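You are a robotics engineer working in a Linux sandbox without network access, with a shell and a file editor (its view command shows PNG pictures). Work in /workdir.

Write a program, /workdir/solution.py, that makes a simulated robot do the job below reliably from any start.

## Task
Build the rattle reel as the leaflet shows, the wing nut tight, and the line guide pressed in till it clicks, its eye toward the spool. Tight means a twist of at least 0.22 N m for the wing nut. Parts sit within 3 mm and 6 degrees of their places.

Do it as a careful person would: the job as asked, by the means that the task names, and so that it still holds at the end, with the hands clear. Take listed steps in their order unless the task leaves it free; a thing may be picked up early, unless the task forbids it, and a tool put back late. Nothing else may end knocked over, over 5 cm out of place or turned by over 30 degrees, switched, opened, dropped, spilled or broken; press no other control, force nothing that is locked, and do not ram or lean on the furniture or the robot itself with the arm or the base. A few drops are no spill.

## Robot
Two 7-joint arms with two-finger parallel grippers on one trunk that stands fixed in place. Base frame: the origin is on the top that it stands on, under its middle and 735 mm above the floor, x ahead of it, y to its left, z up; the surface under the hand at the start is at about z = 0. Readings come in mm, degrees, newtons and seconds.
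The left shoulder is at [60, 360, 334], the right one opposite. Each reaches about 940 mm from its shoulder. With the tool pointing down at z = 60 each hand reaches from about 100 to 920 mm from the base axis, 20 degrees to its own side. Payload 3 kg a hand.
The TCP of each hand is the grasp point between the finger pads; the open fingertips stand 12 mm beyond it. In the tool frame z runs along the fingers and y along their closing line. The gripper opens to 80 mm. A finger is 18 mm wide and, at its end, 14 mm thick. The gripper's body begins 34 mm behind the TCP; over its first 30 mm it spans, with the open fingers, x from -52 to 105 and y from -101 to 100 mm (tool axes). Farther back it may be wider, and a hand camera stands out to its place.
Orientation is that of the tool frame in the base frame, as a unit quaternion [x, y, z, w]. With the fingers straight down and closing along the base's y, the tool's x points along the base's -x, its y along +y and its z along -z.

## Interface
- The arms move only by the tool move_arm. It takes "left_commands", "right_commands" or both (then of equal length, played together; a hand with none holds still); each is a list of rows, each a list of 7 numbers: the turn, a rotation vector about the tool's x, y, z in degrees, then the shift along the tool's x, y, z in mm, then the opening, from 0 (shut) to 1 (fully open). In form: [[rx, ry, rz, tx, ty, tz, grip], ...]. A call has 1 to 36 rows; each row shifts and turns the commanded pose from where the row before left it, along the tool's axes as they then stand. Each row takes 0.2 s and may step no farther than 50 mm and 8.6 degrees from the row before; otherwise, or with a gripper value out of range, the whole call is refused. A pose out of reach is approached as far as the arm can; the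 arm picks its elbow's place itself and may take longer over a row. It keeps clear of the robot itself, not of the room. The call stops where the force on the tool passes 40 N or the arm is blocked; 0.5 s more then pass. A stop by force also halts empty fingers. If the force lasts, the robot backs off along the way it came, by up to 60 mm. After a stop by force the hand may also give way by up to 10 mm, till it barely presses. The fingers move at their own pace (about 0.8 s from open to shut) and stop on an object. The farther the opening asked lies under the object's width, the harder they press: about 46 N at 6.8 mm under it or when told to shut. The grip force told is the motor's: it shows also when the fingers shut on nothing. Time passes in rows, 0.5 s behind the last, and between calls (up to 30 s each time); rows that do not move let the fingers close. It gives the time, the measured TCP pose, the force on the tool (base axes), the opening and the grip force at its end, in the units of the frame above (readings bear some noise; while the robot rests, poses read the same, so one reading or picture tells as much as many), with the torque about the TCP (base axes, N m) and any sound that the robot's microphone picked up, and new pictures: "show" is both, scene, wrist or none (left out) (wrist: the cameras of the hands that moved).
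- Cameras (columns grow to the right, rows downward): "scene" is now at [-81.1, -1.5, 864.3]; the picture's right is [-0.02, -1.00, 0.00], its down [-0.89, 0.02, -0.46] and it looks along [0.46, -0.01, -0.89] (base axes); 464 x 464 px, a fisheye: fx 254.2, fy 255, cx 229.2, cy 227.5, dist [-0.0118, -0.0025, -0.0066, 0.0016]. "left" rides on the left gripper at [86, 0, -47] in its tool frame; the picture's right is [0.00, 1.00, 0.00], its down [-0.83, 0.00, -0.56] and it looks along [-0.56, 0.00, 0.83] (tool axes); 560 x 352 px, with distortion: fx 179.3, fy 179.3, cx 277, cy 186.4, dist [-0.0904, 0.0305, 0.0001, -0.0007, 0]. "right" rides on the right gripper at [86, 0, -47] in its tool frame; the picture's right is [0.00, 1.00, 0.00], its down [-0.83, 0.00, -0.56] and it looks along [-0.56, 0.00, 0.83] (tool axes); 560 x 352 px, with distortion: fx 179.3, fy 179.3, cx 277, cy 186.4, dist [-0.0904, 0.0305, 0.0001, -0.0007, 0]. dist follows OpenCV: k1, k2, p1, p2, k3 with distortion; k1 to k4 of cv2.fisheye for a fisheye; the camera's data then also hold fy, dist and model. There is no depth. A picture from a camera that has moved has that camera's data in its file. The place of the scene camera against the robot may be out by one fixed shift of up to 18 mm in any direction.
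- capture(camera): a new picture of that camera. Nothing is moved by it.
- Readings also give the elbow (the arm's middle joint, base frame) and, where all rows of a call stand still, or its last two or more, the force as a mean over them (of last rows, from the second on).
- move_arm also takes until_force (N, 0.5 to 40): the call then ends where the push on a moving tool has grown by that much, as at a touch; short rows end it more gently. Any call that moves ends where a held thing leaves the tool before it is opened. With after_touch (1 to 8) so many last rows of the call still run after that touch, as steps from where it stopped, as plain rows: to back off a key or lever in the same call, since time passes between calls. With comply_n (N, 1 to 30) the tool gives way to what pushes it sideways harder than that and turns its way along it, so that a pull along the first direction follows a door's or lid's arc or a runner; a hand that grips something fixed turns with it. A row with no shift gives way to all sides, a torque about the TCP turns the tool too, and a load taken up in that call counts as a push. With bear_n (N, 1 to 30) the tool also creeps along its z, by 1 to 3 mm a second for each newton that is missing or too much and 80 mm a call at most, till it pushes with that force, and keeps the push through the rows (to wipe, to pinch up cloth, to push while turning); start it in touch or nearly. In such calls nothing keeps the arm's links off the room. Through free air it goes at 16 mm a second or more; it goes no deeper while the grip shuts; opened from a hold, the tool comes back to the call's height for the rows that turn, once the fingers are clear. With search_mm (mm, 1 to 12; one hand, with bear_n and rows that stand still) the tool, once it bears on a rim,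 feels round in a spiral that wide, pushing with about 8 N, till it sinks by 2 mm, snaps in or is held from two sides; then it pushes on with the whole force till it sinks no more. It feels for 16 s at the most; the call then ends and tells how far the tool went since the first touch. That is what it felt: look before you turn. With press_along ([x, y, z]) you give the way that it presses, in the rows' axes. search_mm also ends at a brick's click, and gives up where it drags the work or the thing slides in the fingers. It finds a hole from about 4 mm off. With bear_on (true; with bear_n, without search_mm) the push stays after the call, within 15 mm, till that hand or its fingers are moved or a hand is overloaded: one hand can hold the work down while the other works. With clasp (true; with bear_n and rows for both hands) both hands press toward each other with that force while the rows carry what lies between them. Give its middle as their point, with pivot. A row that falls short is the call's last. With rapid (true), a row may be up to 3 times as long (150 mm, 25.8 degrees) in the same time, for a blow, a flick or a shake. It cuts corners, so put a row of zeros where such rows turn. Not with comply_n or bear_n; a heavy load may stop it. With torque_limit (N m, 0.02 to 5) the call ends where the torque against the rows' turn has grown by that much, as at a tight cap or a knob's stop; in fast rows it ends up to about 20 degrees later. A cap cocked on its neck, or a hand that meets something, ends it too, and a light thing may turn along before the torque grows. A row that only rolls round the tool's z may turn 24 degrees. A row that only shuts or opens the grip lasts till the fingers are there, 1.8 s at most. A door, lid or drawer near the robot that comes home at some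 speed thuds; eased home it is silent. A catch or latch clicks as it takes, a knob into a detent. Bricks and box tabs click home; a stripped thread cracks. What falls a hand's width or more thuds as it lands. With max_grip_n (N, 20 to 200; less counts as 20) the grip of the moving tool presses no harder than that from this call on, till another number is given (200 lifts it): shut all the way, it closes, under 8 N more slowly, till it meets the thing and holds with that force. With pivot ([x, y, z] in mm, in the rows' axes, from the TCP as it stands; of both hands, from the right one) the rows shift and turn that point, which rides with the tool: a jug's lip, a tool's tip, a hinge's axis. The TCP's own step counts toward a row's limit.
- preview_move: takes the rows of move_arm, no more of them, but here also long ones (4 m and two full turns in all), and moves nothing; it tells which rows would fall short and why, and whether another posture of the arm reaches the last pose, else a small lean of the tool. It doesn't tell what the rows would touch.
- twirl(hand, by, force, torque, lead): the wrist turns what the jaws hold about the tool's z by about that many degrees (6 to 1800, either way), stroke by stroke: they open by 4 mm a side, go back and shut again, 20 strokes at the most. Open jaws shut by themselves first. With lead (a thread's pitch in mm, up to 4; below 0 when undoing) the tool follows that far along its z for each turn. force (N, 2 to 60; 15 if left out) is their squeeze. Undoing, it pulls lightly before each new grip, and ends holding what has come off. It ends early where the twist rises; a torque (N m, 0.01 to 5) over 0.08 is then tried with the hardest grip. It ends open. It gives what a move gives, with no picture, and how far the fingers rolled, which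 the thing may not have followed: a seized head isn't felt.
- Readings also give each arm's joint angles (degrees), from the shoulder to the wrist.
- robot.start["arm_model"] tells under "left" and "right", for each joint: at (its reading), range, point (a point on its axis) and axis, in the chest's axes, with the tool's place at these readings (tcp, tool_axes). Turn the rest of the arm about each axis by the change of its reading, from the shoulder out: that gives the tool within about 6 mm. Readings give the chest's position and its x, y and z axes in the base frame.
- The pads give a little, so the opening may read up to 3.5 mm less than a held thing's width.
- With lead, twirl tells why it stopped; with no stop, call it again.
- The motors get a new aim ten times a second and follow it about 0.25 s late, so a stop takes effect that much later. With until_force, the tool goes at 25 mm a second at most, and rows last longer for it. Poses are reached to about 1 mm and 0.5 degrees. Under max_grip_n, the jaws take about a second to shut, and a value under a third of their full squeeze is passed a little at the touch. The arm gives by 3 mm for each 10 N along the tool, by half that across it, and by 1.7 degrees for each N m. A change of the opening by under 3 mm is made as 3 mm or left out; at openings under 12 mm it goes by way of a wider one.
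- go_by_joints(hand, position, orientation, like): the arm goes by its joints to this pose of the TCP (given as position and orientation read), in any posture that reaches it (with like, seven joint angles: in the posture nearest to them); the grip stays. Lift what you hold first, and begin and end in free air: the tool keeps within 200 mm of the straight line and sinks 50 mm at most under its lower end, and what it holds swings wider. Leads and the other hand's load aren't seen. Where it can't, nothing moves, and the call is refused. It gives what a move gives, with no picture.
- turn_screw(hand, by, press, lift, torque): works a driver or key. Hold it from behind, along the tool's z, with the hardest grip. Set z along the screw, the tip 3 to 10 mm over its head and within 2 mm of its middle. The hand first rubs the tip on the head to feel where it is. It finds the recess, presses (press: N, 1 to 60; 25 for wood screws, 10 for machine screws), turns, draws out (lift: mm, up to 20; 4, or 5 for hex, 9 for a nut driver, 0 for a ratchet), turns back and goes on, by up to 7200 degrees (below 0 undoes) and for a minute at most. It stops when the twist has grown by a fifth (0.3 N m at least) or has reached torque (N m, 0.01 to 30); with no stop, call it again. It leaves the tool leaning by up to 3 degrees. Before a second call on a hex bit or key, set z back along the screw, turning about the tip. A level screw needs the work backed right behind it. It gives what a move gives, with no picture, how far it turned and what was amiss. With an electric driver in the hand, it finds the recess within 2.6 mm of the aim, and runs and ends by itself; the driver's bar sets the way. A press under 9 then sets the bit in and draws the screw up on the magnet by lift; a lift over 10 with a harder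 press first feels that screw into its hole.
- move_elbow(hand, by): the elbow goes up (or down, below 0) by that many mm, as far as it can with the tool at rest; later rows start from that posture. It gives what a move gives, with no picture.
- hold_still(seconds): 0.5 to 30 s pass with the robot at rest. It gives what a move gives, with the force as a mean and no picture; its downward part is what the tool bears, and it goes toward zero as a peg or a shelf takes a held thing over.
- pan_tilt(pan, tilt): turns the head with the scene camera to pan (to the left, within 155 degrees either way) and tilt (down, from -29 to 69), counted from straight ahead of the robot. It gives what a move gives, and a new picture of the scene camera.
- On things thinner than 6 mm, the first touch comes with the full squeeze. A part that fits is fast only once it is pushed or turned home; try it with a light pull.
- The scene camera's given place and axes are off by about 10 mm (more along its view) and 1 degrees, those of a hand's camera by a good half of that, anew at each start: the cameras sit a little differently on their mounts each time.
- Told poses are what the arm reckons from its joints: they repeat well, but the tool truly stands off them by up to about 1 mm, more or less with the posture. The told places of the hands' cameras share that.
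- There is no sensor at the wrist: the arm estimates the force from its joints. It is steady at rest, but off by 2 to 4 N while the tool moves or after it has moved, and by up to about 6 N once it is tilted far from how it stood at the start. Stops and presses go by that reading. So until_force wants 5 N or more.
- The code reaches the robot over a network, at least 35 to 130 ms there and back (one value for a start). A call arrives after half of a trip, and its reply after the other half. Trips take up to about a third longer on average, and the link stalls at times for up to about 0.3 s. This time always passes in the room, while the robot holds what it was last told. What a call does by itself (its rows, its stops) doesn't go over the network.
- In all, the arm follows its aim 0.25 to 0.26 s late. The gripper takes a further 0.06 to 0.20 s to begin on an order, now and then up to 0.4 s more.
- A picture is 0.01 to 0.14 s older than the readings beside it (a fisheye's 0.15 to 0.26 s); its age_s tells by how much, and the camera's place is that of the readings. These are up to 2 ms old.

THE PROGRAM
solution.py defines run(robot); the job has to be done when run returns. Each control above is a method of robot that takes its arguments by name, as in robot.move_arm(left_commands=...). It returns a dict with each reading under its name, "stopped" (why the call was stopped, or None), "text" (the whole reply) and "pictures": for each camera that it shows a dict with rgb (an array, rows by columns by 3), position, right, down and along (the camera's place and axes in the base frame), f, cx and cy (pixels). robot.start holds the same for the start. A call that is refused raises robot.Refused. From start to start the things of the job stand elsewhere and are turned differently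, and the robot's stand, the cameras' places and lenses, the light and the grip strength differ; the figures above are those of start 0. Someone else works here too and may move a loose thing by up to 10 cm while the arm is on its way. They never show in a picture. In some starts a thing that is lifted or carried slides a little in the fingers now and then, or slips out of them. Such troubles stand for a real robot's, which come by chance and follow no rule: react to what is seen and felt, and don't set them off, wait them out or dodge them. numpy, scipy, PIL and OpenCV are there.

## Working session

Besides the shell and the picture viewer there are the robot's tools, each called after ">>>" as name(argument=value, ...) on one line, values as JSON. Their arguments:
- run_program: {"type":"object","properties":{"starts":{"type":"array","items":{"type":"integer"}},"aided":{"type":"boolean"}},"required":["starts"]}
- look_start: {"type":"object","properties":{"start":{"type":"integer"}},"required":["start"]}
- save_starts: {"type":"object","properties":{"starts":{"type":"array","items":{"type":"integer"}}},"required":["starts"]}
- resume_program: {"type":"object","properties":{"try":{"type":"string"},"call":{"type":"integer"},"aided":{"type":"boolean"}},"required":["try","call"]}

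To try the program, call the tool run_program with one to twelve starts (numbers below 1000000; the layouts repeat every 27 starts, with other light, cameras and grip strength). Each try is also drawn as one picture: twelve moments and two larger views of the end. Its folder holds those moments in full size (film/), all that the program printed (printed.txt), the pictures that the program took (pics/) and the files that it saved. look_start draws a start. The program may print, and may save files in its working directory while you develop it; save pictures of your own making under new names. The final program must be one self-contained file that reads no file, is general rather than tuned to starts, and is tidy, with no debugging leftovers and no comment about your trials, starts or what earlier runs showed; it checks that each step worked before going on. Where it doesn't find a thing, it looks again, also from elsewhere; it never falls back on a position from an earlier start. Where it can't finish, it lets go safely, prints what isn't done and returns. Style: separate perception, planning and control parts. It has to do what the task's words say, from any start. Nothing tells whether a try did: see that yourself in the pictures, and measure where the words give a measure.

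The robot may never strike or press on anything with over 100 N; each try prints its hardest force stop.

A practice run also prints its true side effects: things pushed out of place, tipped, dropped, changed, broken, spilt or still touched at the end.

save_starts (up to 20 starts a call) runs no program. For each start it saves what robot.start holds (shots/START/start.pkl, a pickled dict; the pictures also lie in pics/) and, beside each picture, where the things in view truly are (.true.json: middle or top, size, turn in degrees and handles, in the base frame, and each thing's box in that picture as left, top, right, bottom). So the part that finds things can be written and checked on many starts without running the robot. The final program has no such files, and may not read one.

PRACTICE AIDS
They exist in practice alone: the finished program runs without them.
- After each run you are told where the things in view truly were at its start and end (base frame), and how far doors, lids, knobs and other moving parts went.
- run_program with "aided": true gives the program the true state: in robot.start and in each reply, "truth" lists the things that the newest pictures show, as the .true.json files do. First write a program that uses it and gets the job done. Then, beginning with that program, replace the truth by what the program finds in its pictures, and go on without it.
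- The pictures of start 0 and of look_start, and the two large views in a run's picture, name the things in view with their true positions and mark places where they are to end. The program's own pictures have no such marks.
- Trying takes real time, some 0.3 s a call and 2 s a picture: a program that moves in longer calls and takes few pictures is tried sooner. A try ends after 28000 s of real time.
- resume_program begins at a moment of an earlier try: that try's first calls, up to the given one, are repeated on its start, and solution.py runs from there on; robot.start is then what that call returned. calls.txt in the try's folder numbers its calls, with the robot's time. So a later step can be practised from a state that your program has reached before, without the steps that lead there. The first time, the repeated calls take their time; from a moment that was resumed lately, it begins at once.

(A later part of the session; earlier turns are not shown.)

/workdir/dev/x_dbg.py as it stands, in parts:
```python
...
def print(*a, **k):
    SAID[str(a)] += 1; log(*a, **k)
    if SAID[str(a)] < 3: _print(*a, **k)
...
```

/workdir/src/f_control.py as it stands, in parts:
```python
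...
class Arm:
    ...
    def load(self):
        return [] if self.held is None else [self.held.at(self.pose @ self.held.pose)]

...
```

```bash
cd /workdir && cat src/g_job.py
```

```text
# ======================================================================================
# The job
# ======================================================================================

class Step(NamedTuple):
    """One step of the leaflet. Heights are those of the part over its seat."""

    name: str
    carrier: str
    seats: list             # on the carrier
    rims: tuple             # the heights at which the part has to find its way in
    gap: float = 0.0        # the height at which it is let go
    fall: float = 0.0       # the greatest such height, where the hand has no room lower down
    fall_cost: float = 1.0

    @property
    def headroom(self):
        return self.rims[0] + 10


STEPS = [
    Step("spacer", "bracket", [(*AXLE_AT, 19)], (97,), fall=75, fall_cost=0.01),
    Step("bushing", "bracket", [(*AXLE_AT, 31)], (85,)),
    Step("red half", "bracket", [(*AXLE_AT, 31)], (85, 69), fall=16, fall_cost=0.03),
    Step("bell", "red half", [(*at, DISC_TOP) for at in BELL_PINS], (29, 11), gap=3, fall=8, fall_cost=0.1),
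    Step("rung", "red half", [(*at, 4) for at in RUNG_HOLES], (8,), gap=3),
    Step("cream half", "red half", [(0, 0, 44)], (41, 25, 12)),
    Step("washer", "bracket", [(*AXLE_AT, 100)], (16,), fall=6, fall_cost=0.05),
    Step("wing nut", "bracket", [(*AXLE_AT, NUT_SEAT + THREAD)], (5.5,), gap=1.5),
    Step("guide", "bracket", [(*GUIDE_HOLE_AT, 10)], (9,), gap=3),
]
SCATTERED = {"red half": 1, "cream half": 1, "bell": 3, "spacer": 1, "wing nut": 1}
SPARE_TRIES, FRUITLESS_SEARCHES, MOST_BALKS = 14, 3, 3
PRESSES = (22, 30, 36, 40)
# For each try at a seat: by how much a held part has to match better elsewhere to count as slid.
MARGINS = (0.25, 1.0, 0.1)

# Places of the hands over the board for a look at everything: x, y, z, heading, lean.
LOOKOUTS = {
    "right": [(200, -70, 190, -20, -25), (230, -10, 170, 90, -10), (200, -50, 190, 190, -20)],
    "left": [(-90, -20, 190, 180, -25), (-40, -50, 170, -90, -10), (20, -10, 190, 0, -25), (-60, -20, 190, 80, -15)],
}
SEARCH_SPOTS = [(x, y, 0) for y in (-60, -230, 90) for x in (0, -170, 170, -340, 340)]


class Scout:
    """Moves the cameras about to find things."""

    def __init__(self, rig):
        self.rig, self.scene, self.arms = rig, rig.scene, rig.arms
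        self.last_seen, self.failures = {}, Counter()

    def look_out(self, hand):
        arm, views = self.arms[hand], []
        for x, y, z, heading, lean in LOOKOUTS[hand]:
            if self.rig.travel(arm, self.scene.board.pose @ Pose([x, y, z], tool_down(heading, lean)), floor=150):
                views.append(arm.look())
        return views

    def survey(self):
        """Fixes the places of the board and of the cameras, and finds the parts."""
        scene = self.scene
        for arm in self.arms.values():
            arm.move([arm.aim.shifted(max(350 - arm.aim.p[2], 0) * EZ)])
        views = {hand: self.look_out(hand) or self.look_out(hand) for hand in LOOKOUTS}
        for hand in HANDS:
            board, bracket = scene.board.at(scene.board.pose), scene.bracket.at(scene.bracket.pose)
            if not views[hand] or calibrate(views[hand], board, bracket) < FOUND:
                raise Stuck(f"the {hand} hand's camera doesn't show the board")
            if hand == HANDS[0]:
                scene.board.pose, scene.bracket.pose = (b.pose.shifted(-board.pose.p[2] * EZ) for b in (board, bracket))
            self.arms[hand].correct(scene.bracket.pose.p - bracket.pose.p)
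            for view in views[hand]:
                view.drift = view.drift + self.arms[hand].offset
            learn_board_colour(views[hand], scene)
        views = views["left"] + views["right"]
        scene.leaflet.pose = scene.board.pose @ LEAFLET_BEHIND_BOARD
        locate_leaflet(views, scene)
        scene.loose = [Body(SHAPES[name], scene.board.pose @ Pose(at), name) for name in HOLDERS for at in HOLDERS[name]]
        for name, count in SCATTERED.items():
            self.turns_up(views, name, count)

    def looks_at(self, place, count, wanted=lambda pose: True, **kinds):
        """Views of the place from different sides, as they are taken."""
        headings = []
        for arm, pose in viewpoints(place, list(self.arms.values()), Relief(self.scene.solids()), **kinds):
            heading = twist_of(pose.R)
            if len(headings) < count and all(abs(wrap(heading - other)) > 70 for other in headings) and wanted(pose):
                if self.rig.travel(arm, pose):
                    headings.append(heading)
                    yield self.rig.look(arm, place)

    def looks_round(self, part):
        """Views from up to three sides where nothing stands before the part."""
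        def unhidden(pose):
            points = part.pose(part.shape.corners)
            hidden = sum(body.hides(pose(CAMERA_IN_TOOL.p), points) for body in self.scene.solids(part))
            return np.mean(hidden == 0) > 0.45

        return self.looks_at(part.middle, 3, unhidden)

    def look_closely(self, part):
        """Takes what a near look finds round this candidate into the scene; a faint rod has to show the same pose."""
        views = list(self.looks_round(part))
        for agreement, seen in self.scene.candidates(views, part.name, 1, near=part.middle, reach=32, least=0.35):
            same = np.linalg.norm(seen.middle - part.middle) < 2.5 and abs(seen.pose.axis @ part.pose.axis) > 0.995
            if part.name not in RODS or agreement > SURE or same:
                self.scene.loose.append(seen)
                return True
        self.scene.empty_spots.append(part.middle)
        return False

    def turns_up(self, views, name, count=1, **where):
        """Searches the views for so many parts, and looks closely at what isn't plain; tells whether all are found."""
        for agreement, part in self.scene.candidates(views, name, count + 1, **where):
            if agreement > PLAIN and name not in RODS:
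                self.scene.loose.append(part)
            elif not self.look_closely(part):
                continue
            count -= 1
            if count == 0:
                return True
        return False

    def find_near(self, name, spot):
        views = list(self.looks_at(np.array([*spot[:2], 60.0]), 3))
        return self.turns_up(views, name, near=spot, reach=180, least=0.35)

    def find(self, name):
        """Looks for a part round where it was last seen, then from the lookouts, then spot by spot."""
        if self.failures[name] >= FRUITLESS_SEARCHES:
            raise Stuck(f"the {name} is nowhere to be seen")
        if not (name in self.last_seen and self.find_near(name, self.last_seen[name])
                or self.turns_up([view for hand in LOOKOUTS for view in self.look_out(hand)], name)
                or any(self.find_near(name, spot) for spot in self.scene.board.pose(SEARCH_SPOTS))):
            self.failures[name] += 1
            self.scene.empty_spots.clear()

    def find_missing(self):
        """Looks for each part that is neither fitted nor known to lie somewhere."""
        for step in STEPS:
            for _ in range(len(step.seats) - sum(body.name == step.name for body in self.scene.loose + self.scene.built)):
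                self.find(step.name)

    def verify(self, arm, part, felt):
        """Checks, from other sides if need be, that the part sits in its place; felt says that it was felt to."""
        scene, views = self.scene, []
        for view in itertools.chain([self.rig.look(arm, part.middle)], self.looks_round(part)):
            views.append(view)
            if scene.shows(view, part):
                return
        hanging = scene.hanging(views, part)
        if hanging:
            scene.loose.append(hanging)
        if hanging or scene.search(views, part.name, near=part.middle, reach=200, least=SURE) or not felt:
            scene.built.remove(part)
            self.last_seen[part.name] = part.middle
            raise Mishap(f"the {part.name} didn't stay in its place")
        print(f"The {part.name} was felt to go in, but can't be seen there.")

    def inspect_rungs(self):
        """Looks down on the spool; a rung that doesn't stand upright in its hole counts as loose again."""
        scene = self.scene
        views = list(self.looks_at(scene.axle + 70 * EZ, 2, heights=(68,), leans=(-35,), ahead=30))
        scene.refit_spool(views)
        for rung in [body for body in scene.built if body.name == "rung"]:
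            share, seen = scene.stance_of(views, rung)
            if views and (share < 0.5 or seen.pose.tilt > 5):
                scene.built.remove(rung)
                scene.loose += [seen] * (share >= 0.5)
                self.last_seen["rung"] = rung.middle
                raise Mishap("a rung doesn't stand upright")


class Builder:
    """Takes the leaflet's steps one by one."""

    def __init__(self, robot, board_pose):
        self.scene = Scene(board_pose)
        self.rig = Rig(robot, self.scene)
        self.scout = Scout(self.rig)
        self.arms = list(self.rig.arms.values())
        self.tight, self.clicked, self.balks = False, False, Counter()

    def free_seats(self, step):
        seats = [self.scene.fitted(step.carrier).pose @ Pose(at) for at in step.seats]
        taken = [body.pose.p for body in self.scene.built if body.name == step.name]
        return [seat for seat in seats if all(np.linalg.norm(seat.p - p) > 12 for p in taken)]

    def goal_of(self, step):
        seats = self.free_seats(step)
        if step.name == "bell":
            seats.sort(key=lambda seat: np.linalg.norm(seat.p - self.rig.arms["right"].chain.shoulder))
        yaws = range(0, 360, 15 if step.name == "wing nut" else PERIODS.get(step.name, 15))
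        costs = [0.0, 4.0] if step.name == "guide" else [0.0] * len(yaws)
        return Goal([seats[0] @ Pose(R=turn(EZ, yaw)) for yaw in yaws], costs, step.fall, step.fall_cost)

    def choose(self, step, goal):
        """Choices for one of the step's parts; a part that no hand can get at is pushed out of its place."""
        parts = sorted((part for part in self.scene.loose if part.name == step.name), key=lambda part: self.balks[part])
        parts = [part for part in parts if part.lowest > goal.seats[0].p[2] - 10] or parts[:3]
        for roundabout in (False, True):
            plans = [plan(part, goal, self.scene, self.arms, roundabout, balked=self.balks[part] == 1)
                     for part in parts if self.balks[part] < MOST_BALKS]
            choices = min(filter(None, plans), key=lambda way: way.best().cost + 5 * self.balks[way.part], default=None)
            if choices and (roundabout or choices.best().cost < EASY_ENOUGH):
                return choices
        if parts:
            self.shove(parts[0])
        raise Mishap(f"no {step.name} lies where a hand can take it")

    def shove(self, part):
        """Pushes a part out of a place where it can't be taken, and leaves it to be looked for again."""
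        self.scout.last_seen[part.name] = part.middle
        for arm, start, end in shoves(part, self.scene, self.arms)[:20]:
            arm.opening = 0.0
            if self.rig.travel(arm, start.shifted(max(part.highest + 32 - start.p[2], 60) * EZ), [start, end]):
                self.rig.look(arm, part.middle)
                arm.shove(start, end)
                self.scout.last_seen[part.name] = part.middle + end.p - start.p
                break
        self.scene.loose.remove(part)

    def fetch(self, choices, headroom):
        """Takes the part in a hand by the best transfer that the arm can follow; gives that, or None."""
        scene, rig, part = self.scene, self.rig, choices.part
        for _ in range(24):
            transfer = choices.best()
            if transfer is None:
                break
            arm, grip = rig.arms[transfer.hand], transfer.grip
            pick, place = part.pose @ grip.pose, transfer.seat @ grip.pose
            arm.opening = grip.width + ROOM_TO_TAKE
            if not rig.travel(arm, pick.shifted((max(part.highest + 32, 82) - pick.p[2]) * EZ), [pick]):
                choices.reject(transfer, placing=False)
            elif not rig.can_carry(arm, pick, place.shifted(headroom * EZ), place.shifted(transfer.fall * EZ)):
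                choices.reject(transfer, placing=True)
            else:
                self.scout.last_seen[part.name] = part.middle
                if not scene.confirm(rig.look(arm, part.middle), part):
                    raise Mishap(f"the {part.name} isn't where it was")
                if np.linalg.norm((part.pose @ grip.pose).p - pick.p) > 3.5:
                    raise Mishap(f"the {part.name} lies a little off")
                taken = arm.take(part, grip)
                scene.loose.remove(part)
                if not taken:
                    scene.empty_spots.append(part.middle)
                    raise Mishap(f"the fingers missed the {part.name}")
                return transfer
        for arm in self.arms:
            rig.park(arm)
        return None

    def check_hold(self, arm):
        if not arm.holds():
            name, arm.held = arm.held.name, None
            self.scout.last_seen[name] = arm.pose.p
            arm.set_opening(arm.grip.width + ROOM_TO_LEAVE)
            raise Slip(f"the {name} slipped out of the fingers")

    def carry(self, arm, seat, headroom):
        self.check_hold(arm)
        place = seat @ arm.held.pose.inverse()
        arrived = self.rig.travel(arm, place.shifted(headroom * EZ))
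        self.check_hold(arm)
        if not arrived:
            raise Mishap(f"the arm didn't get there with the {arm.held.name}")

    def put_aside(self, arm, transfer):
        part = arm.held
        self.carry(arm, transfer.seat, transfer.fall + 25)
        arm.lower(transfer.seat @ part.pose.inverse(), end=transfer.fall - 0.5)
        arm.let_go()
        arm.rise(62, 20.0)
        part = part.at(landed(part, transfer.seat))
        self.scout.last_seen[part.name] = part.middle
        self.scene.loose.append(part)
        self.scene.confirm(self.rig.look(arm, part.middle), part)

    def free_hand(self, arm):
        """Puts down what the hand still holds after a mishap."""
        part, = arm.load()
        goal = goal_aside(part, self.scene, self.arms, held=True)
        grip = arm.grip._replace(pose=arm.held.pose.inverse())
        choices = Choices(part, goal, self.scene, [arm], [grip], held=True) if goal.seats else None
        while arm.held:
            transfer = choices and choices.best()
            if not transfer:
                raise Stuck(f"there is no place to put the {part.name} down")
            try:
                self.put_aside(arm, transfer)
            except Mishap:
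                choices.reject(transfer, placing=True)

    def study_hold(self, arm, view, margin):
        """Finds how the part sits in the fingers; the hand rises for that if something hides the part."""
        held, = arm.load()
        hidden = len(visible_edges(view, held, self.scene.solids())[0]) < 0.7 * len(visible_edges(view, held)[0])
        if hidden:
            arm.rise(55, 20.0)
            view = arm.look()
            held, = arm.load()
        self.check_hold(arm)
        self.held_share = refit_held(view, held, arm.grip, self.scene.solids(), margin)
        arm.held.pose = arm.pose.inverse() @ held.pose
        if hidden:
            arm.move([arm.aim.shifted(-55 * EZ)], step=15.0)

    def align(self, arm, step, seat, margin):
        """Brings the held part over its seat and looks at it; gives the height at which it is to be let go."""
        scene, carrier = self.scene, self.scene.fitted(step.carrier)
        self.carry(arm, carrier.pose @ seat, step.headroom)
        view = self.rig.look(arm, carrier.pose(seat.p) + step.rims[0] * EZ)
        if step.carrier == "red half":
            scene.refit_spool([view], arm.load())
        self.study_hold(arm, view, margin)
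        place, width = carrier.pose @ seat @ arm.held.pose.inverse(), round(arm.width)
        cost, fall = room_cost(Relief(scene.solids()), place, finger_points(width + ROOM_TO_LEAVE, width),
                               max(step.fall, step.gap) + 2.5, step.fall_cost)
        if np.isinf(cost) or not arm.can_follow([place.shifted(fall * EZ)]):
            raise Mishap(f"the {step.name} has slid too far in the fingers")
        return max(fall, step.gap)

    def work_down(self, arm, step, seat):
        """Lets the cream half right itself where it has stopped, and turns it afresh while it hangs on the rungs."""
        for spin in (0, 0, 3, -3, 0, 6, -6, 0):
            half, = arm.load()
            start = half.pose.p
            arm.let_go()
            self.scene.follow_down(self.rig.look(arm, half.middle), half, seat)
            if half.pose.p[2] < seat.p[2] + 4:
                return
            arm.move([arm.aim.shifted(half.pose.p - start)], step=4.0)
            if not arm.pinch(half, arm.grip):
                break
            arm.rise(4)
            self.study_hold(arm, self.rig.look(arm, half.middle), MARGINS[0])
            place = seat @ Pose(R=turn(EZ, spin)) @ arm.held.pose.inverse()
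            arm.move([Pose([*place.p[:2], arm.aim.p[2]], place.R)], swing=4.0)
            arm.lower(place, step.rims)
        arm.let_go()
        raise Stuck("the cream half won't go onto the rungs")

    def bring_in(self, arm, step, seat):
        """Takes the held part into this seat on its carrier."""
        carrier, hold = self.scene.fitted(step.carrier), arm.held.pose
        for margin in MARGINS:
            arm.held.pose = hold
            end = self.align(arm, step, seat, margin)
            inside = arm.insert(carrier.pose @ seat, step.rims, end, snug="half" in step.name)
            self.check_hold(arm)
            if inside:
                break
            arm.rise(step.headroom - arm.height_over(carrier.pose @ seat))
        else:
            raise Mishap(f"the {step.name} won't go in")
        if step.name == "guide":
            self.clicked = arm.press(carrier.pose @ seat @ arm.held.pose.inverse(), PRESSES)
        elif step.name == "cream half" and arm.height_over(carrier.pose @ seat) > 2.5:
            self.work_down(arm, step, carrier.pose @ seat)

    def fit_part(self, arm, step, transfer):
        """Fits the held part and checks that it sits there; one that slips out over its seat may have dropped into it."""
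        carrier, place = self.scene.fitted(step.carrier), transfer.seat @ transfer.grip.pose
        seat, felt = carrier.pose.inverse() @ transfer.seat, True
        try:
            self.bring_in(arm, step, seat)
        except Slip:
            felt = False
            if np.linalg.norm((arm.pose.p - place.p)[:2]) > 25:
                raise
        arm.let_go()
        self.scene.built.append(Body(SHAPES[step.name], carrier.pose @ seat, step.name))
        arm.rise(max(place.p[2] + step.headroom, 150, arm.aim.p[2]) - arm.aim.p[2], 20.0)
        self.scout.verify(arm, self.scene.built[-1], felt)

    def place_part(self, step):
        """One move of the step's part: to its seat if it can go there, else aside."""
        if step.name == "cream half":
            self.scout.inspect_rungs()
        goal = self.goal_of(step)
        choices = self.choose(step, goal)
        transfer = self.fetch(choices, step.headroom if choices.goal is goal else 40)
        self.balks[choices.part] += transfer is None
        if transfer and choices.goal is goal:
            self.fit_part(self.rig.arms[transfer.hand], step, transfer)
        elif transfer:
            self.put_aside(self.rig.arms[transfer.hand], transfer)

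    def tighten(self):
        """Screws the wing nut down from where it sits on its thread."""
        nut, home = self.scene.fitted("wing nut"), self.scene.axle[2] + NUT_SEAT
        for arm, grasp in screwing_poses(nut, self.arms):
            arm.opening = 40.0
            if self.rig.travel(arm, grasp.shifted(45 * EZ), [grasp]):
                self.rig.look(arm, nut.middle)
                tight, turned = arm.screw_down(grasp, nut.pose.p[2] - home)
                arm.rise(45)
                self.scene.refit_nut(self.rig.look(arm, nut.middle), max(nut.pose.p[2] - turned * PITCH / 360, home))
                self.scout.verify(arm, nut, tight)
                self.tight = tight and nut.pose.p[2] < home + 3.5
                break
        if not self.tight:
            raise Mishap("the wing nut isn't tight on the washer")

    def push_guide(self):
        """Presses on the guide's eye with the shut fingers."""
        guide = self.scene.fitted("guide")
        top = np.array([*guide.pose.p[:2], guide.highest])
        for arm, pose in viewpoints(top, self.arms, Relief(self.scene.solids(guide)), (FINGERTIP + 8,), (0,)):
            arm.opening = 0.0
            if self.rig.travel(arm, pose.shifted(20 * EZ), [pose]):
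                arm.clicked = False
                arm.move([pose], step=5.0)
                self.clicked = arm.press(pose.shifted(-8 * EZ), PRESSES)
                arm.rise(60, 20.0)
                return

    def move_away(self, part):
        """Puts a part where it is clearly easier to take."""
        limit = max(trouble_to_take(part, self.scene, self.arms) - 2, AWKWARD)
        choices = detour(part, self.scene, self.arms, lambda: trouble_to_take(part, self.scene, self.arms) < limit)
        transfer = choices and self.fetch(choices, 40)
        if transfer:
            self.put_aside(self.rig.arms[transfer.hand], transfer)

    def attempt(self, action, *arguments):
        """Runs the action once all parts are accounted for; after a mishap, it frees the hands."""
        self.scout.find_missing()
        try:
            action(*arguments)
        except Mishap as mishap:
            print(f"Trying again: {mishap}.")
            for arm in self.arms:
                if arm.held:
                    self.free_hand(arm)

    def make_room(self):
        """Moves the later parts that lie awkwardly to better places, while the spool isn't yet in the way."""
        for name in ("wing nut", "bell", "cream half"):
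            for attempt in range(SCATTERED[name] + 2):
                awkward = [part for part in self.scene.loose
                           if part.name == name and trouble_to_take(part, self.scene, self.arms) > AWKWARD]
                if not awkward:
                    break
                self.attempt(self.move_away, awkward[attempt % len(awkward)])

    def steps_left(self):
        return [step for step in STEPS if sum(body.name == step.name for body in self.scene.built) < len(step.seats)]

    def build(self):
        self.scout.survey()
        self.assemble()

    def assemble(self):
        tries = Counter()
        while steps := self.steps_left():
            step = steps[0]
            tries[step.name] += 1
            if tries[step.name] > SPARE_TRIES + 2 * len(step.seats):
                raise Stuck(f"the work doesn't get on to the {step.name}")
            if step.name == "red half" and tries[step.name] == 1:
                self.make_room()
            if step.name == "guide" and not self.tight:
                self.attempt(self.tighten)
            else:
                self.attempt(self.place_part, step)
        if not self.clicked:
            self.push_guide()

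    def withdraw(self):
        """Sets down what is still in a hand, right below it, and takes the hands out of the way."""
        for arm in self.arms:
            if arm.held:
                arm.lower(arm.aim.shifted(-arm.load()[0].lowest * EZ))
                arm.let_go()
                arm.rise(40)
        for arm in self.arms:
            if not arm.parked:
                self.rig.park(arm)

    def undone(self):
        return ([f"the {step.name} isn't fitted" for step in self.steps_left()] +
                ["the wing nut isn't tight"] * (not self.tight) + ["the guide hasn't clicked"] * (not self.clicked))


def locate_board(robot):
    """The board's pose from the head's camera, which looks about if need be."""
    picture = robot.start["pictures"]["scene"]
    for pan, tilt in ((-30, 60), (30, 60), (0, 45), (-70, 55), (70, 55), (0, 65)):
        if pose := find_board(View(picture, Mount())):
            return pose
        picture = robot.pan_tilt(pan=pan, tilt=tilt)["pictures"]["scene"]
    return None


def run(robot):
    board_pose = locate_board(robot)
    if board_pose is None:
        print("Not done: the parts board is nowhere to be seen, and nothing is built.")
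        return
    builder = Builder(robot, board_pose)
    for work in (builder.build, builder.withdraw):
        try:
            work()
        except (Stuck, robot.Refused) as trouble:
            print(f"Stopping: {trouble}.")
    undone = builder.undone()
    print(f"Not done: {'; '.join(undone)}." if undone else "The reel is built.")
```

```bash
cd /workdir && cat runs/053_start230/printed.txt | head -30; python3 - <<'E'
import pickle, collections
out=pickle.load(open('runs/053_start230/out.pkl','rb'))
radii=(260,220,190,170,150,130,110)
print(collections.Counter(o[7] for o in out))
for tag in ('park0','j1=40','j1=-140','right'):
  for roll in (0,-25,25):
    rows=[o for o in out if o[0]==tag and o[5]==roll]
    if not rows: continue
    print(tag,roll)
    for lean in (20,10,0,-20,-31,-43,-54):
        s=''
        for o in rows:
            if o[4]==lean:
                bad=o[6]
                ok=[r for k,r in enumerate(radii) if k not in bad]
                first=min([k for k in bad if k>=0],default=7)
                s+='%4s%s'%(radii[first-1] if first>0 else '-', '*' if any(k<0 for k in bad) else ' ')
        print('%4d'%lean,s)
E
```

```text
[-31.2 -10.7 -50.9 119.   -8.9  67.9   6.8] [ -4.1  26.2  71.8 116.4 -29.4  58.4  37.1]
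j1=40 [  78.18360732 -850.42542233  176.90456984] [-0.01692987  0.38178776 -0.92409505]
[  38.   -26.5 -122.6  119.8  -21.8   70.6    1.4] [  78.5 -850.8  176.8] None
j1=-140 [ 213.04181432 -881.99791388  249.81326351] [ 0.53510846  0.22644504 -0.81386839]
[-136.1   18.2   55.8  119.8   22.2   60.8   -1.3] [ 213.  -881.8  249.2] None
True [  4.5 -31.4   0.4 154.4   0.   56.8   4.9]
Counter({"the arm would meet the robot's body": 421, 'the arm would meet the other arm': 45, 'joint 4 at its end (1 is at the shoulder)': 18, 'the arm is stretched': 7, 'joint 2, 4 at its end (1 is at the shoulder)': 4, 'joint 4, 7 at its end (1 is at the shoulder)': 4, 'joint 2, 5 at its end (1 is at the shoulder)': 2, '': 1, 'joint 7 at its end (1 is at the shoulder)': 1, 'joint 3, 7 at its end (1 is at the shoulder)': 1})
park0 0
  20  260  220  220  220  190  150  150  150  190  220  220  220 
  10  260  220  220  220  190  150  150  150  190  220  220  220 
   0  220  220  220  220  220  170  170  170  190  220  190  220 
 -20  190  190  190  220  220  220  220  190  220  220  190  190 
 -31  170  170  170  220  220  220    -* 220  260  220  170  170 
 -43  150  150  170  220  260    -*   -*   -* 260  220  170  150 
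 -54  130  130  150  220  260    -*   -*   -* 260  220  150  130 
park0 -25
  20    -* 190  190  190  150  130  150  170  220  260    -* 260 
  10  260  260  190  190  170  150  150  170  220  260  220  260 
   0  220  220  170  190  170  150  170  190  220  260  220  220 
 -20  190  150  150  190    -* 190  190    -*   -* 260  220  220 
 -31  170  150  150  190  220  220  220    -*   -* 260  220  190 
 -43  150  130  130  170  220  220    -*   -*   -* 260  190  170 
 -54  130  110  130    -  220  260    -*   -*   -*   -  260  150 
park0 25
  20  260    -*   -* 260  220  170  150  130  150  190  190  190 
  10  220  220    -  260  220  170  150  150  170  190  190  170 
   0  220  220  260  260  260  190  170  150  170  190  170  170 
 -20  190  220  220  260    -* 260  220  190  190  190  150  170 
 -31  170  190  220  260    -*   -* 220  220  220  170  150  150 
 -43  150  170  220  260    -*   -*   -* 220  220  170  130  130 
 -54  130    -  220  260    -*   -*   -*   -  260  170  130  130 
j1=40 0
  20  260  220  220  220  190  150  150  150  190  220  220  220 
  10  260  220  220  220  190  150  150  150  190  220  220  220 
   0  220  220  220  220  220  170  170  170  190  220  190  220 
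 -20  190  190  190  220  220  220  220  190  220  220  190  190 
 -31  170  170  170  220  220  220  260  220  260  220  170  170 
 -43  150  150  170  220  260  260    -  260  260  220  170  150 
 -54  130  130  150  220  260    -    -    -  260  220  150  130 
j1=-140 0
  20  260  220  220  220  190  150  150  150  190  220  220  220 
  10  260  220  220  220  190  150  150  150  190  220  220  220 
   0  220  220  220  220  220  170  170  170  190  220  190  220 
 -20  190  190  190  220  220  220  220  190  220  220  190  190 
 -31  170  170  170  220  220  220  260  220  260  220  170  170 
 -43  150  150  170  220  260  260    -  260  260  220  170  150 
 -54  130  130  150  220  260    -    -    -  260  220  150  130 
right 0
  20    -*   -* 220  220  190  170  190  190  190  220  220    -*
  10  260  220  220  220  190  220  220  190  220  220  220  220 
   0  220  220  220  220  220    -    -    -  220  220  220  220 
 -20  220  190  190  220  220    -*   -*   -* 220  220  190  190 
 -31  170  170  170  220  260    -*   -*   -* 220  220  170  170 
 -43  150  150  170  220  260*   -*   -*   -* 260  220  170  150 
 -54  130  130  150  220    -*   -*   -*   -* 260  220  150  130 
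```

```bash
cd /workdir && cat dev/off.py | head -80; cat dev/pv.py; cat dev/rec.py; python3 - <<'E'
import pickle
d=pickle.load(open('dev/reach.pkl','rb'))
print(type(d),len(d)); print(d[0] if isinstance(d,list) else list(d)[:5])
E
```

```text
import sys,time; sys.path.insert(0,'dev')
from tools import *
from tools import _A
def builder(run,k):
    d=pickle.load(open(glob.glob('runs/'+run)[0]+'/data.pkl','rb')); sc,arms=loadstate(d,k)
    for h in arms: arms[h].hand=h
    B=Builder.__new__(Builder); B.scene=sc; B.arms=list(arms.values()); B.rig=_A(); B.rig.arms=arms; B.scout=_A(); B.scout.last_seen={}; B.balks=Counter(); B.shove=lambda part: setattr(B,"shoved",shoves(part,sc,B.arms)); return B
def show(C,goal,n=4):
    for i in range(n):
        T=C.best()
        if T is None: print('  none'); break
        a,b=C.part.pose@T.grip.pose,T.seat@T.grip.pose
        print('  ','direct' if C.goal is goal else 'aside',T.hand,'c%.1f'%T.cost,'pick hd %.0f'%twist_of(a.R),a.axis,'place',b.p.round(),'hd %.0f'%twist_of(b.R),b.axis,'tilt %.0f'%T.seat.tilt); C.reject(T,False)
import sys,re,collections; sys.path.insert(0,'dev')
from tools import *
def previews(d):
    for h,p,q,j,rows,text in d['previews']:
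        P=Pose(p,Rotation.from_quat(q).as_matrix()); poses=[]
        for r in rows:
            P=P@Pose(r[3:6],Rotation.from_rotvec(r[:3],degrees=True).as_matrix()); poses.append(P)
        m=re.search(r'\(row (\d+): ([^;]*); short by ([\d.]+) mm and ([\d.]+)',text)
        yield h,np.array(p),np.array(j),poses,m,text
if __name__=='__main__':
    d=pickle.load(open(glob.glob('runs/'+sys.argv[1])[0]+'/data.pkl','rb')); sc,arms=loadstate(d,0); seen=set(); last=None
    for h,p,j,poses,m,text in previews(d):
        if not m: continue
        k=int(m[1])-1; key=(h,tuple((poses[k].p/40).round()),round(twist_of(poses[k].R)/60))
        if key in seen: continue
        seen.add(key)
        if last is None or np.abs(last-j).max()>1: print('from',h,p,j.round())
        last=j; J,s=arms[h].chain.postures([poses[k]])
        print(' ',k+1,len(poses),m[2][:34],m[3],m[4],poses[k].p.round(),'hd %.0f'%twist_of(poses[k].R),poses[k].axis,J[0].round().astype(int),s.round(1))


# ---- development recorder
import pickle, time as _time
NAMES = {"spool spacer": "spacer", "spool bushing": "bushing", "red spool half": "red half", "cream spool half": "cream half", "reel bell": "bell", "spool rung": "rung", "drag washer": "washer", "wing nut": "wing nut", "line guide": "guide"}
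class Rec:
    def __init__(s, robot):
        s._r = robot; s.start = robot.start; s.Refused = robot.Refused; s.n = 0; s.truth = robot.start.get("truth"); s.last = robot.start; s.spent = {}; s.previews = []; s.short = 0
    def __getattr__(s, name):
        f = getattr(s._r, name)
        def call(*a, **k):
            t = _time.time(); r = f(*a, **k); s.n += 1
            key = name + ('+pic' if r.get('pictures') else ''); c = s.spent.setdefault(key, [0, 0.]); c[0] += 1; c[1] += _time.time() - t
            if r.get("truth"): s.truth = r["truth"]
            if name == 'preview_move':
                h = list(k)[0][:-9]; s.previews.append((h, s.last[h + '_position'], s.last[h + '_orientation'], s.last[h + '_joint angles'], list(k.values())[0], r['text'])); s.short += 'fall short' in r['text']
            elif 'time' in r:
                s.last = r
                odd = [l for l in r['text'].split('\n') if l and not l.startswith(('left', 'right', 'time', 'chest', 'head', 'stopped in', 'stops so far', 'hardest'))]
                if odd: log('  ODD', s.n, odd, [q for q in r if not q.startswith(('left', 'right', 'time', 'chest', 'head', 'stopped', 'text', 'truth', 'pictures'))])
                if 'out of reach' in r['text']: print('  REACH', s.n, r['text'][:200].replace('\n', ' | '))
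            return r
        return call
def pack(view, **k):
    return dict(jpg=cv2.imencode('.png', view.rgb)[1], focal=view.focal, centre=view.centre, dist=view.dist, tool=(view.tool.p, view.tool.R), opening=view.opening, **k)
<class 'list'> 4058
(array([292.14690891, -86.18681661, 173.2433908 ]), array([[-9.34916548e-01,  3.14253388e-01,  1.64851012e-01],
       [ 3.09479172e-01,  9.49339143e-01, -5.45695281e-02],
       [-1.73648178e-01, -3.27187403e-18, -9.84807753e-01]]), 'ok', 0, 0)
```

```bash
cd /workdir && python3 - <<'E'
import pickle, collections
out=pickle.load(open('runs/053_start230/out.pkl','rb'))
radii=(260,220,190,170,150,130,110)
for tag in ('park0','right'):
  for roll in (0,-25,25):
    rows=[o for o in out if o[0]==tag and o[5]==roll]
    if not rows: continue
    print(tag,roll)
    for lean in (20,10,0,-20,-31,-43,-54):
        s=''
        for o in rows:
            if o[4]==lean:
                bad=o[6]
                if bad and bad[0]>=0: s+='%4.0f%s/%2.0f '%(radii[bad[0]]+o[8], 'b' if 'body' in o[7] else 'o' if 'other' in o[7] else 'j', o[9])
                else: s+='    -    '
        print('%4d'%lean,s)
E
ls runs/053_start230/pics
```

```text
park0 0
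  20  239b/ 0  204b/ 0  213b/ 0  205b/ 0  176b/ 0  142b/ 0  139b/ 0  142b/ 0  177b/ 0  206b/ 0  213b/ 0  206b/ 0 
  10  225b/ 0  200b/ 0  205b/ 0  205b/ 0  185b/ 0  151b/ 0  149b/ 0  150b/ 0  185b/ 0  207b/ 0  200b/ 0  202b/ 0 
   0  215b/ 0  194b/ 0  195b/ 0  205b/ 0  194b/ 0  157b/ 0  157b/ 0  157b/ 0  192b/ 0  209b/ 0  192b/ 0  196b/ 0 
 -20  184b/ 0  175b/ 0  179b/ 0  205b/ 0  213b/ 0  202b/ 0  200b/ 0  190b/ 0  213b/ 0  205b/ 0  176b/ 0  176b/ 0 
 -31  164b/ 0  159b/ 0  170b/ 0  205b/ 0  219b/ 0  223b/ 0     -     215b/ 0  224b/ 0  204b/ 0  168b/ 0  160b/ 0 
 -43  141b/ 0  142b/ 0  160b/ 0  204b/ 0  224b/ 0     -        -        -     231b/ 0  203b/ 0  159b/ 0  142b/ 0 
 -54  123b/ 0  126b/ 0  152b/ 0  201b/ 0  226b/ 0     -        -        -     239j/ 0  202b/ 0  150b/ 0  126b/ 0 
park0 -25
  20     -     185b/ 0  189b/ 0  176b/ 0  149b/ 0  130b/ 0  139b/ 0  154b/ 0  199b/ 0  244b/ 0     -     228b/ 0 
  10  228b/ 0  236o/ 0  181b/ 0  177b/ 0  161b/ 0  138b/ 0  147b/ 0  161b/ 0  201b/ 0  245b/ 0  219b/ 0  224b/ 0 
   0  213b/ 0  195o/ 0  172b/ 0  177b/ 0  171b/ 0  145b/ 0  156b/ 0  174b/ 0  209b/ 0  245b/ 0  206b/ 0  218b/ 0 
 -20  183b/ 0  151b/ 0  151b/ 0  177o/ 0     -     184b/ 0  186b/ 0     -        -     243b/ 0  196o/ 0  197b/ 0 
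 -31  162b/ 0  141b/ 0  137b/ 0  174b/ 0  194b/ 0  201b/ 0  210b/ 0     -        -     241b/ 0  194b/ 0  181b/ 0 
 -43  143b/ 0  128b/ 0  126b/ 0  167b/ 0  199b/ 0  216b/ 0     -        -        -     238b/ 0  193b/ 0  160b/ 0 
 -54  124b/ 0     -     124b/ 0  290j/ 1  201b/ 0  226b/ 0     -        -        -     278j/ 0  248j/ 0  141b/ 0 
park0 25
  20  229b/ 0     -        -     236b/ 0  199b/ 0  154b/ 0  139b/ 0  129b/ 0  150b/ 0  176b/ 0  187b/ 0  176b/ 0 
  10  222b/ 0  223b/ 0  374o/ 0  238b/ 0  209b/ 0  161b/ 0  147b/ 0  136b/ 0  161b/ 0  179b/ 0  181b/ 0  170b/ 0 
   0  212b/ 0  216b/ 0  225b/ 0  238b/ 0  224b/ 0  180o/ 0  158b/ 0  142b/ 0  171b/ 0  179b/ 0  171b/ 0  166b/ 0 
 -20  184b/ 0  196b/ 0  200b/ 0  236b/ 0     -     224b/ 0  204o/ 0  178b/ 0  187b/ 0  176b/ 0  149b/ 0  154b/ 0 
 -31  162b/ 0  180b/ 0  198b/ 0  234b/ 0     -        -     221o/ 0  195b/ 0  194b/ 0  172b/ 0  135b/ 0  142b/ 0 
 -43  144b/ 0  160b/ 0  195b/ 0  230b/ 0     -        -        -     214b/ 0  199b/ 0  165b/ 0  126b/ 0  129b/ 0 
 -54  125b/ 0  289j/ 1  194b/ 0  226b/ 0     -        -        -     279j/ 0  249j/ 0  160b/ 0  124b/ 0  114b/ 0 
right 0
  20     -        -     214b/ 0  206b/ 0  179j/ 0  169j/ 0  189j/ 0  190b/ 0  186j/ 0  208b/ 0  214b/ 0     -    
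  10  225b/ 0  201b/ 0  201b/ 0  209b/ 0  185b/ 0  196j/ 0  198b/ 0  178j/ 0  223b/ 0  206b/ 0  205b/ 0  203b/ 0 
   0  215b/ 0  195b/ 0  194b/ 0  210b/ 0  194b/ 0  277j/ 0  310j/ 0  327b/ 0  195b/ 0  206b/ 0  195b/ 0  196b/ 0 
 -20  198b/ 0  190b/ 0  183b/ 0  206b/ 0  214b/ 0     -        -        -     214b/ 0  206b/ 0  186j/ 0  176b/ 0 
 -31  164b/ 0  160b/ 0  169b/ 0  205b/ 0  236b/ 0     -        -        -     220b/ 0  205b/ 0  169j/ 0  160b/ 0 
 -43  142b/ 0  144b/ 0  160b/ 0  204b/ 0     -        -        -        -     224b/ 0  204b/ 0  160b/ 0  144b/ 0 
 -54  123b/ 0  126b/ 0  151b/ 0  201b/ 0     -        -        -        -     226b/ 0  201b/ 0  152b/ 0  126b/ 0 
000_left.json
000_left.png
000_right.json
000_right.png
000_scene.json
000_scene.png
269_scene.json
269_scene.png
357_scene.json
357_scene.png
```

```bash
cd /workdir && python3 dev/pv.py 052_start230 | head -70; grep -v ODD runs/052_start230/log.txt | cut -c1-220 | head -60
```

```text
from left [ 297.4 -187.2  150.5] [ 63.  19.   4. 131.   9.  11. -16.]
  8 11 the arm would meet the other arm 4.0 1.0 [ 172. -262.  100.] hd -123 [-0.1  -0.15 -0.98] [ 79  31   0 114  15  29 -56] [0.8]
  10 13 the arm would meet the other arm 5.0 1.0 [ 172. -262.  100.] hd -123 [-0.1  -0.15 -0.98] [ 79  31   0 114  15  29 -56] [0.8]
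  14 15 the arm would meet the robot's bod 57.0 0.0 [ 172. -262.   20.] hd -123 [-0.1  -0.15 -0.98] [ 80  41   0 111  19  22 -60] [0.8]
  13 14 the arm would meet the robot's bod 42.0 0.0 [ 172. -266.   20.] hd -3 [-0.52  0.03 -0.86] [73 48  0 94 36 55 45] [0.9]
  13 14 the arm would meet the robot's bod 58.0 0.0 [ 175. -266.   17.] hd -3 [-0.34  0.02 -0.94] [76 46  0 99 28 45 52] [2.2]
  13 14 the arm would meet the robot's bod 42.0 0.0 [ 171. -264.   20.] hd 57 [-0.28 -0.43 -0.86] [ 81  41   0 110  79  21  64] [2.8]
  12 13 the arm would meet the robot's bod 43.0 0.0 [ 173. -262.   19.] hd 42 [-0.38 -0.34 -0.86] [ 78  42   0 109  67  29  60] [2.8]
  11 13 the arm would meet the robot's bod 31.0 6.0 [ 178. -268.   83.] hd 162 [-0.33  0.11 -0.94] [  75   41    0   96   20   56 -136] [3.8]
  9 12 the arm would meet the robot's bod 9.0 5.0 [ 172. -266.  115.] hd -18 [-0.49  0.16 -0.86] [73 41  0 90 27 70 41] [3.3]
  9 11 the arm would meet the robot's bod 23.0 2.0 [ 172. -266.   83.] hd -18 [-0.49  0.16 -0.86] [73 44  0 90 27 68 40] [3.3]
  10 14 the arm would meet the robot's bod 8.0 4.0 [ 186. -258.  106.] hd -10 [-0.15 -0.02 -0.99] [ 77  32   0 108  13  41  57] [1.5]
from left [426.2 262.8 430.9] [ 33. -34. -14. 136.  -8.  78.   7.]
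  15 18 the arm would meet the robot's bod 9.0 3.0 [ 178. -269.  116.] hd 162 [-0.32  0.1  -0.94] [  75   37    0   96   20   59 -135] [3.9]
  14 17 the arm would meet the other arm 10.0 1.0 [ 203. -271.  125.] hd -18 [-0.3   0.1  -0.95] [74 37  0 95 17 60 46] [0.7]
  13 14 the arm would meet the robot's bod 32.0 0.0 [ 144. -252.   13.] hd -110 [-0.06 -0.16 -0.99] [ 83  40   0 115  16  17 -42] [3.1]
  11 14 the arm would meet the other arm 31.0 3.0 [ 145. -253.   73.] hd -110 [-0.06 -0.16 -0.99] [ 82  32   0 118  13  22 -39] [3.1]
  12 16 the arm would meet the other arm 18.0 3.0 [ 162. -244.  113.] hd -106 [-0.05 -0.14 -0.99] [ 80  27   0 119  10  27 -34] [0.8]
  12 12 the arm would meet the other arm 8.0 0.0 [ 169. -264.  169.] hd 0 [-0.57  0.   -0.82] [72 33  0 98 36 67 52] [0.7]
  10 12 the arm would meet the other arm 52.0 3.0 [ 169. -264.  189.] hd 0 [-0.57  0.   -0.82] [72 31  0 98 36 69 53] [0.7]
  11 14 the arm would meet the other arm 47.0 8.0 [ 188. -252.  201.] hd -1 [-0.51  0.   -0.86] [ 71  28   0 100  31  67  54] [0.]
  13 16 the arm would meet the other arm 14.0 2.0 [ 228. -273.  209.] hd -1 [-0.47  0.   -0.88] [68 32  0 91 28 70 54] [0.]
  11 13 the arm would meet the other arm 24.0 5.0 [ 169. -264.  129.] hd -150 [-0.15 -0.08 -0.99] [ 79  29   0 111  15  38 -83] [1.3]
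  11 13 the arm would meet the other arm 31.0 7.0 [ 169. -264.  189.] hd -150 [-0.15 -0.08 -0.99] [ 78  23   0 110  14  45 -81] [1.3]
  11 14 the arm would meet the other arm 4.0 1.0 [ 188. -252.  201.] hd -143 [-0.13 -0.07 -0.99] [ 77  21   0 111  12  46 -74] [0.]
  10 12 the arm would meet the other arm 32.0 5.0 [ 169. -264.  189.] hd -120 [-0.09 -0.15 -0.99] [ 79  21   0 114  11  38 -49] [1.5]
  12 12 the arm would meet the other arm 5.0 0.0 [ 169. -264.  169.] hd 60 [-0.29 -0.49 -0.82] [ 80  22   0 120  66  24  81] [2.]
  10 12 the arm would meet the other arm 74.0 10.0 [ 169. -264.  189.] hd 60 [-0.29 -0.49 -0.82] [ 79  19   0 121  62  25  85] [2.1]
  10 14 the arm would meet the other arm 24.0 5.0 [ 226. -227.  227.] hd 48 [-0.19 -0.32 -0.93] [ 72  13   0 122  30  34  96] [0.6]
  10 14 the arm would meet the other arm 19.0 4.0 [ 226. -227.  227.] hd 23 [-0.32 -0.18 -0.93] [ 70  17   0 114  29  49  73] [0.1]
  11 14 the arm would meet the other arm 18.0 5.0 [ 188. -252.  201.] hd 84 [-0.   -0.51 -0.86] [ 82  16   0 128  38   7 129] [inf]
  13 16 the arm would meet the other arm 45.0 9.0 [ 228. -273.  209.] hd 81 [-0.   -0.47 -0.89] [ 77  19   0 121  27  14 132] [inf]
  13 15 the arm would meet the other arm 38.0 11.0 [ 169. -264.  189.] hd 180 [-0.17  0.   -0.98] [  78   25    0  105   12   53 -110] [2.6]
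  12 15 the arm would meet the other arm 5.0 1.0 [ 187. -230.  197.] hd -176 [-0.16  0.   -0.99] [  76   20    0  112   12   51 -108] [0.]
from left [ 170.3 -265.9  130.5] [ 61.  31.  28. 122.  58. -10. 111.]
  8 15 the arm would meet the other arm 1.0 8.0 [ 172. -264.  113.] hd -33 [-0.05 -0.33 -0.94] [ 81  28   0 121  25  13  24] [11.7]
  6 11 the arm would meet the other arm 1.0 4.0 [ 173. -266.  113.] hd 35 [-0.32 -0.23 -0.92] [ 77  31   0 112  40  35  79] [7.5]
  2 13 the arm would meet the other arm 9.0 2.0 [ 207. -271.  129.] hd 84 [ 0.   -0.51 -0.86] [ 83  29   0 119  61   4 107] [1.]
  8 12 the arm would meet the other arm 9.0 2.0 [ 237. -224.  116.] hd 6 [-0.29  0.08 -0.95] [ 70  32   0 105  18  55  64] [0.]
  15 18 the arm would meet the other arm 19.0 14.0 [ 184. -262.  116.] hd 172 [-0.31  0.08 -0.95] [  75   36    0   99   20   57 -125] [1.4]
  14 18 the arm would meet the other arm 8.0 4.0 [ 237. -276.  117.] hd -166 [-0.26  0.07 -0.96] [  72   39    0   93   15   58 -103] [0.]
  15 18 the arm would meet the other arm 4.0 2.0 [ 184. -257.  114.] hd -98 [-0.04 -0.15 -0.99] [ 78  29   0 116   9  27 -27] [0.6]
  15 18 the arm would meet the robot's bod 37.0 12.0 [ 194. -268.  101.] hd -98 [-0.04 -0.15 -0.99] [ 78  32   0 113   9  28 -28] [1.2]
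  10 14 the arm would meet the other arm 58.0 7.0 [ 204. -244.  105.] hd 49 [-0.29 -0.3  -0.91] [ 75  29   0 117  47  30  83] [0.2]
from left [426.4 263.2 431.3] [ 56. -40. -32. 135. -20.  81.  19.]
  12 13 the arm would meet the robot's bod 55.0 0.0 [ 172. -262.   21.] hd -120 [-0.09 -0.15 -0.98] [ 80  41   0 111  19  21 -57] [0.9]
from left [ 173.  -266.2  130.3] [ 41.  33.  40. 122.  37.   7.  96.]
  7 16 the arm would meet the other arm 3.0 12.0 [ 173. -266.  156.] hd -42 [-0.24 -0.3  -0.92] [ 78  24   0 117  37  29   6] [9.6]
  13 16 the arm would meet the other arm 15.0 9.0 [ 182. -260.  189.] hd -173 [-0.16 -0.   -0.99] [  77   25    0  106   11   52 -103] [1.]
  13 16 the arm would meet the other arm 4.0 3.0 [ 182. -260.  131.] hd -173 [-0.16 -0.   -0.99] [  77   30    0  107   13   46 -105] [1.3]
  14 16 the arm would meet the robot's bod 12.0 5.0 [ 180. -268.   83.] hd 168 [-0.17  0.03 -0.99] [  78   37    0  103   13   45 -124] [3.6]
from left [427.  262.  431.1] [ 19. -33.  -3. 136.  -2.  77.   2.]
  11 13 the arm would meet the robot's bod 36.0 0.0 [ 182. -268.   81.] hd -12 [-0.17  0.04 -0.99] [ 77  37   0 103  13  45  56] [3.5]
from left [ 171.1 -266.6  131. ] [ 60.  31.  29. 122.  57. -11. 110.]
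  3 13 the arm would meet the other arm 39.0 9.0 [ 244. -277.  129.] hd 75 [-0.   -0.44 -0.9 ] [ 77  30   0 117  39   9 114] [1.3]
  14 18 the arm would meet the robot's bod 11.0 3.0 [ 220. -273.  103.] hd -90 [-0.04 -0.14 -0.99] [ 75  33   0 110   8  30 -21] [1.1]
 search red half 7 [(np.float64(0.82), array([ 139., -115.,   33.]), 0)]
 search cream half 7 [(np.float64(0.82), array([183.,  16.,  23.]), 0)]
 search bell 7 [(np.float64(0.57), array([ 250., -331.,    9.]), 0), (np.float64(0.54), array([ 171., -267.,    8.]), 0), (np.float64(0.42), array([ 296., -118.,   21.]), 0)]
 search bell 3 [(np.float64(0.47), array([ 296., -118.,   21.]), 0)]
 search spacer 7 [(np.float64(0.85), array([ 246., -275.,   18.]), 0), (np.float64(0.49), array([ 698., -104.,   12.]), 91)]
 search wing nut 7 [(np.float64(0.67), array([ 415., -311.,   22.]), 0)]
0 place_part spacer call 48 t 87 short 0
 take l c0.6 lean 0 hd -105>-120 fall 51 agr 0.84 moved [ 0.5 -0.4  0. ] w 22.8/24
 held 0.92 end 51.5 d [-0.1 -0.1 -0. ] [ 0.  2. -0.] off [ 0.3 -0.6 -1.1] 
 seen True 0.95 n103 [0.4 0.1 0.6] true (array([-0.4, -0.1, -0.4]), -57.0, 0)
1 place_part bushing call 67 t 120 short 0
 take l c1.5 lean 0 hd -90>-105 fall 0 agr 0.45 moved [ 0.  -0.8 -0. ] w 11.8/12
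 held 0.84 end 0.0 d [-0.5 -0.  -0.4] [-0.2  0.6  0. ] off [ 0.3 -0.6 -0.9] 
 seen True 0.72 n157 [ 0.3 -0.7  0.3] true (array([-1.2,  0.6,  0.1]), -62.0, 0)
2 move_away wing nut call 86 t 146 short 0
 take ASIDE tilt 0>0 l c4.3 lean 0 hd -149>-90 fall 0 agr 0.67 moved [ 0.4 -0.9 -0. ] w 3.2/4
  touch holding [ 0.2 -0.8  1.8] F [0.2 1.9 2.1]
2 move_away bell call 102 t 166 short 0
 take ASIDE tilt 0>0 l c1.6 lean -20 hd 28>-120 fall 0 agr 0.66 moved [ 1.2 -0.2  0. ] w 13.5/14
 search bell 1 []
2 place_part red half call 118 t 196 short 0
 take l c2.8 lean -9 hd -48>-82 fall 10 agr 0.71 moved [ 1.3 -0.1  0.1] w 21.2/22
 held 0.67 end 10.9 d [-0.1 -0.  -1.2] [ 0.5  1.2 -2.7] off [ 0.5 -0.3 -0.6] 
 seen True 0.67 n580 [ 0.1 -0.3 -0.1] true (array([-1.1,  0.2, -0.4]), -165.0, 0)
3 place_part bell call 137 t 226 short 0
 take l c2.2 lean -10 hd -60>-135 fall 0 agr 0.57 moved [ 0.3  0.  -0. ] w 13.0/14
 held 0.74 end 5.3 d [ 0.1  0.1 -0.8] [0.1 1.5 0. ] off [ 1.  -0.4 -0.7] yaw 75.3
 seen False 0.00 n0 [0. 0. 0.] true (array([-1. ,  0.1,  0.2]), -24.0, 0)
 seen True 0.47 n65 [-0.6  0.3 -0.3] true (array([-1. ,  0.1,  0.2]), -24.0, 0)
4 place_part bell call 163 t 263 short 0
  ELBOW left [ 300.1 -115.6  100.8] [ -9.9  50.1  64.8 129.4 -44.   35.6 -60.3] [  28.6   23.3   30.9  131.6   18.4   28.  -103.2] True
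 take l c2.8 lean 19 hd -144>-75 fall 6 agr 0.58 moved [ 0.4 -0.5  0. ] w 13.8/14
 held 0.58 end 6.3 d [ 0.  -0.   0.1] [-0.  -0.1  0. ] off [ 0.6 -1.3 -0.5] yaw 75.3
 seen True 0.52 n81 [-0.   0.2 -0.5] true (array([-1.4,  1.7,  0.1]), -83.0, 0)
5 place_part bell call 183 t 294 short 0
 no transfer
5 place_part bell call 229 t 308 short 40
 no transfer
5 place_part bell call 279 t 323 short 84
 no transfer
5 place_part bell call 325 t 334 short 124
Trying again: no bell lies where a hand can take it.
5 place_part bell call 333 t 334 short 132
 search bell 1 [(np.float64(0.6), array([ 172., -267.,    9.]), 0)]
 no transfer
5 place_part bell call 431 t 364 short 220
 no transfer
5 place_part bell call 481 t 379 short 264
 no transfer
5 place_part bell call 523 t 388 short 300
Trying again: no bell lies where a hand can take it.
5 place_part bell call 531 t 388 short 308
 search bell 1 [(np.float64(0.59), array([ 172., -267.,    9.]), 0)]
 no transfer
5 place_part bell call 611 t 421 short 378
 no transfer
5 place_part bell call 669 t 439 short 430
 no transfer
5 place_part bell call 711 t 450 short 466
Trying again: no bell lies where a hand can take it.
```

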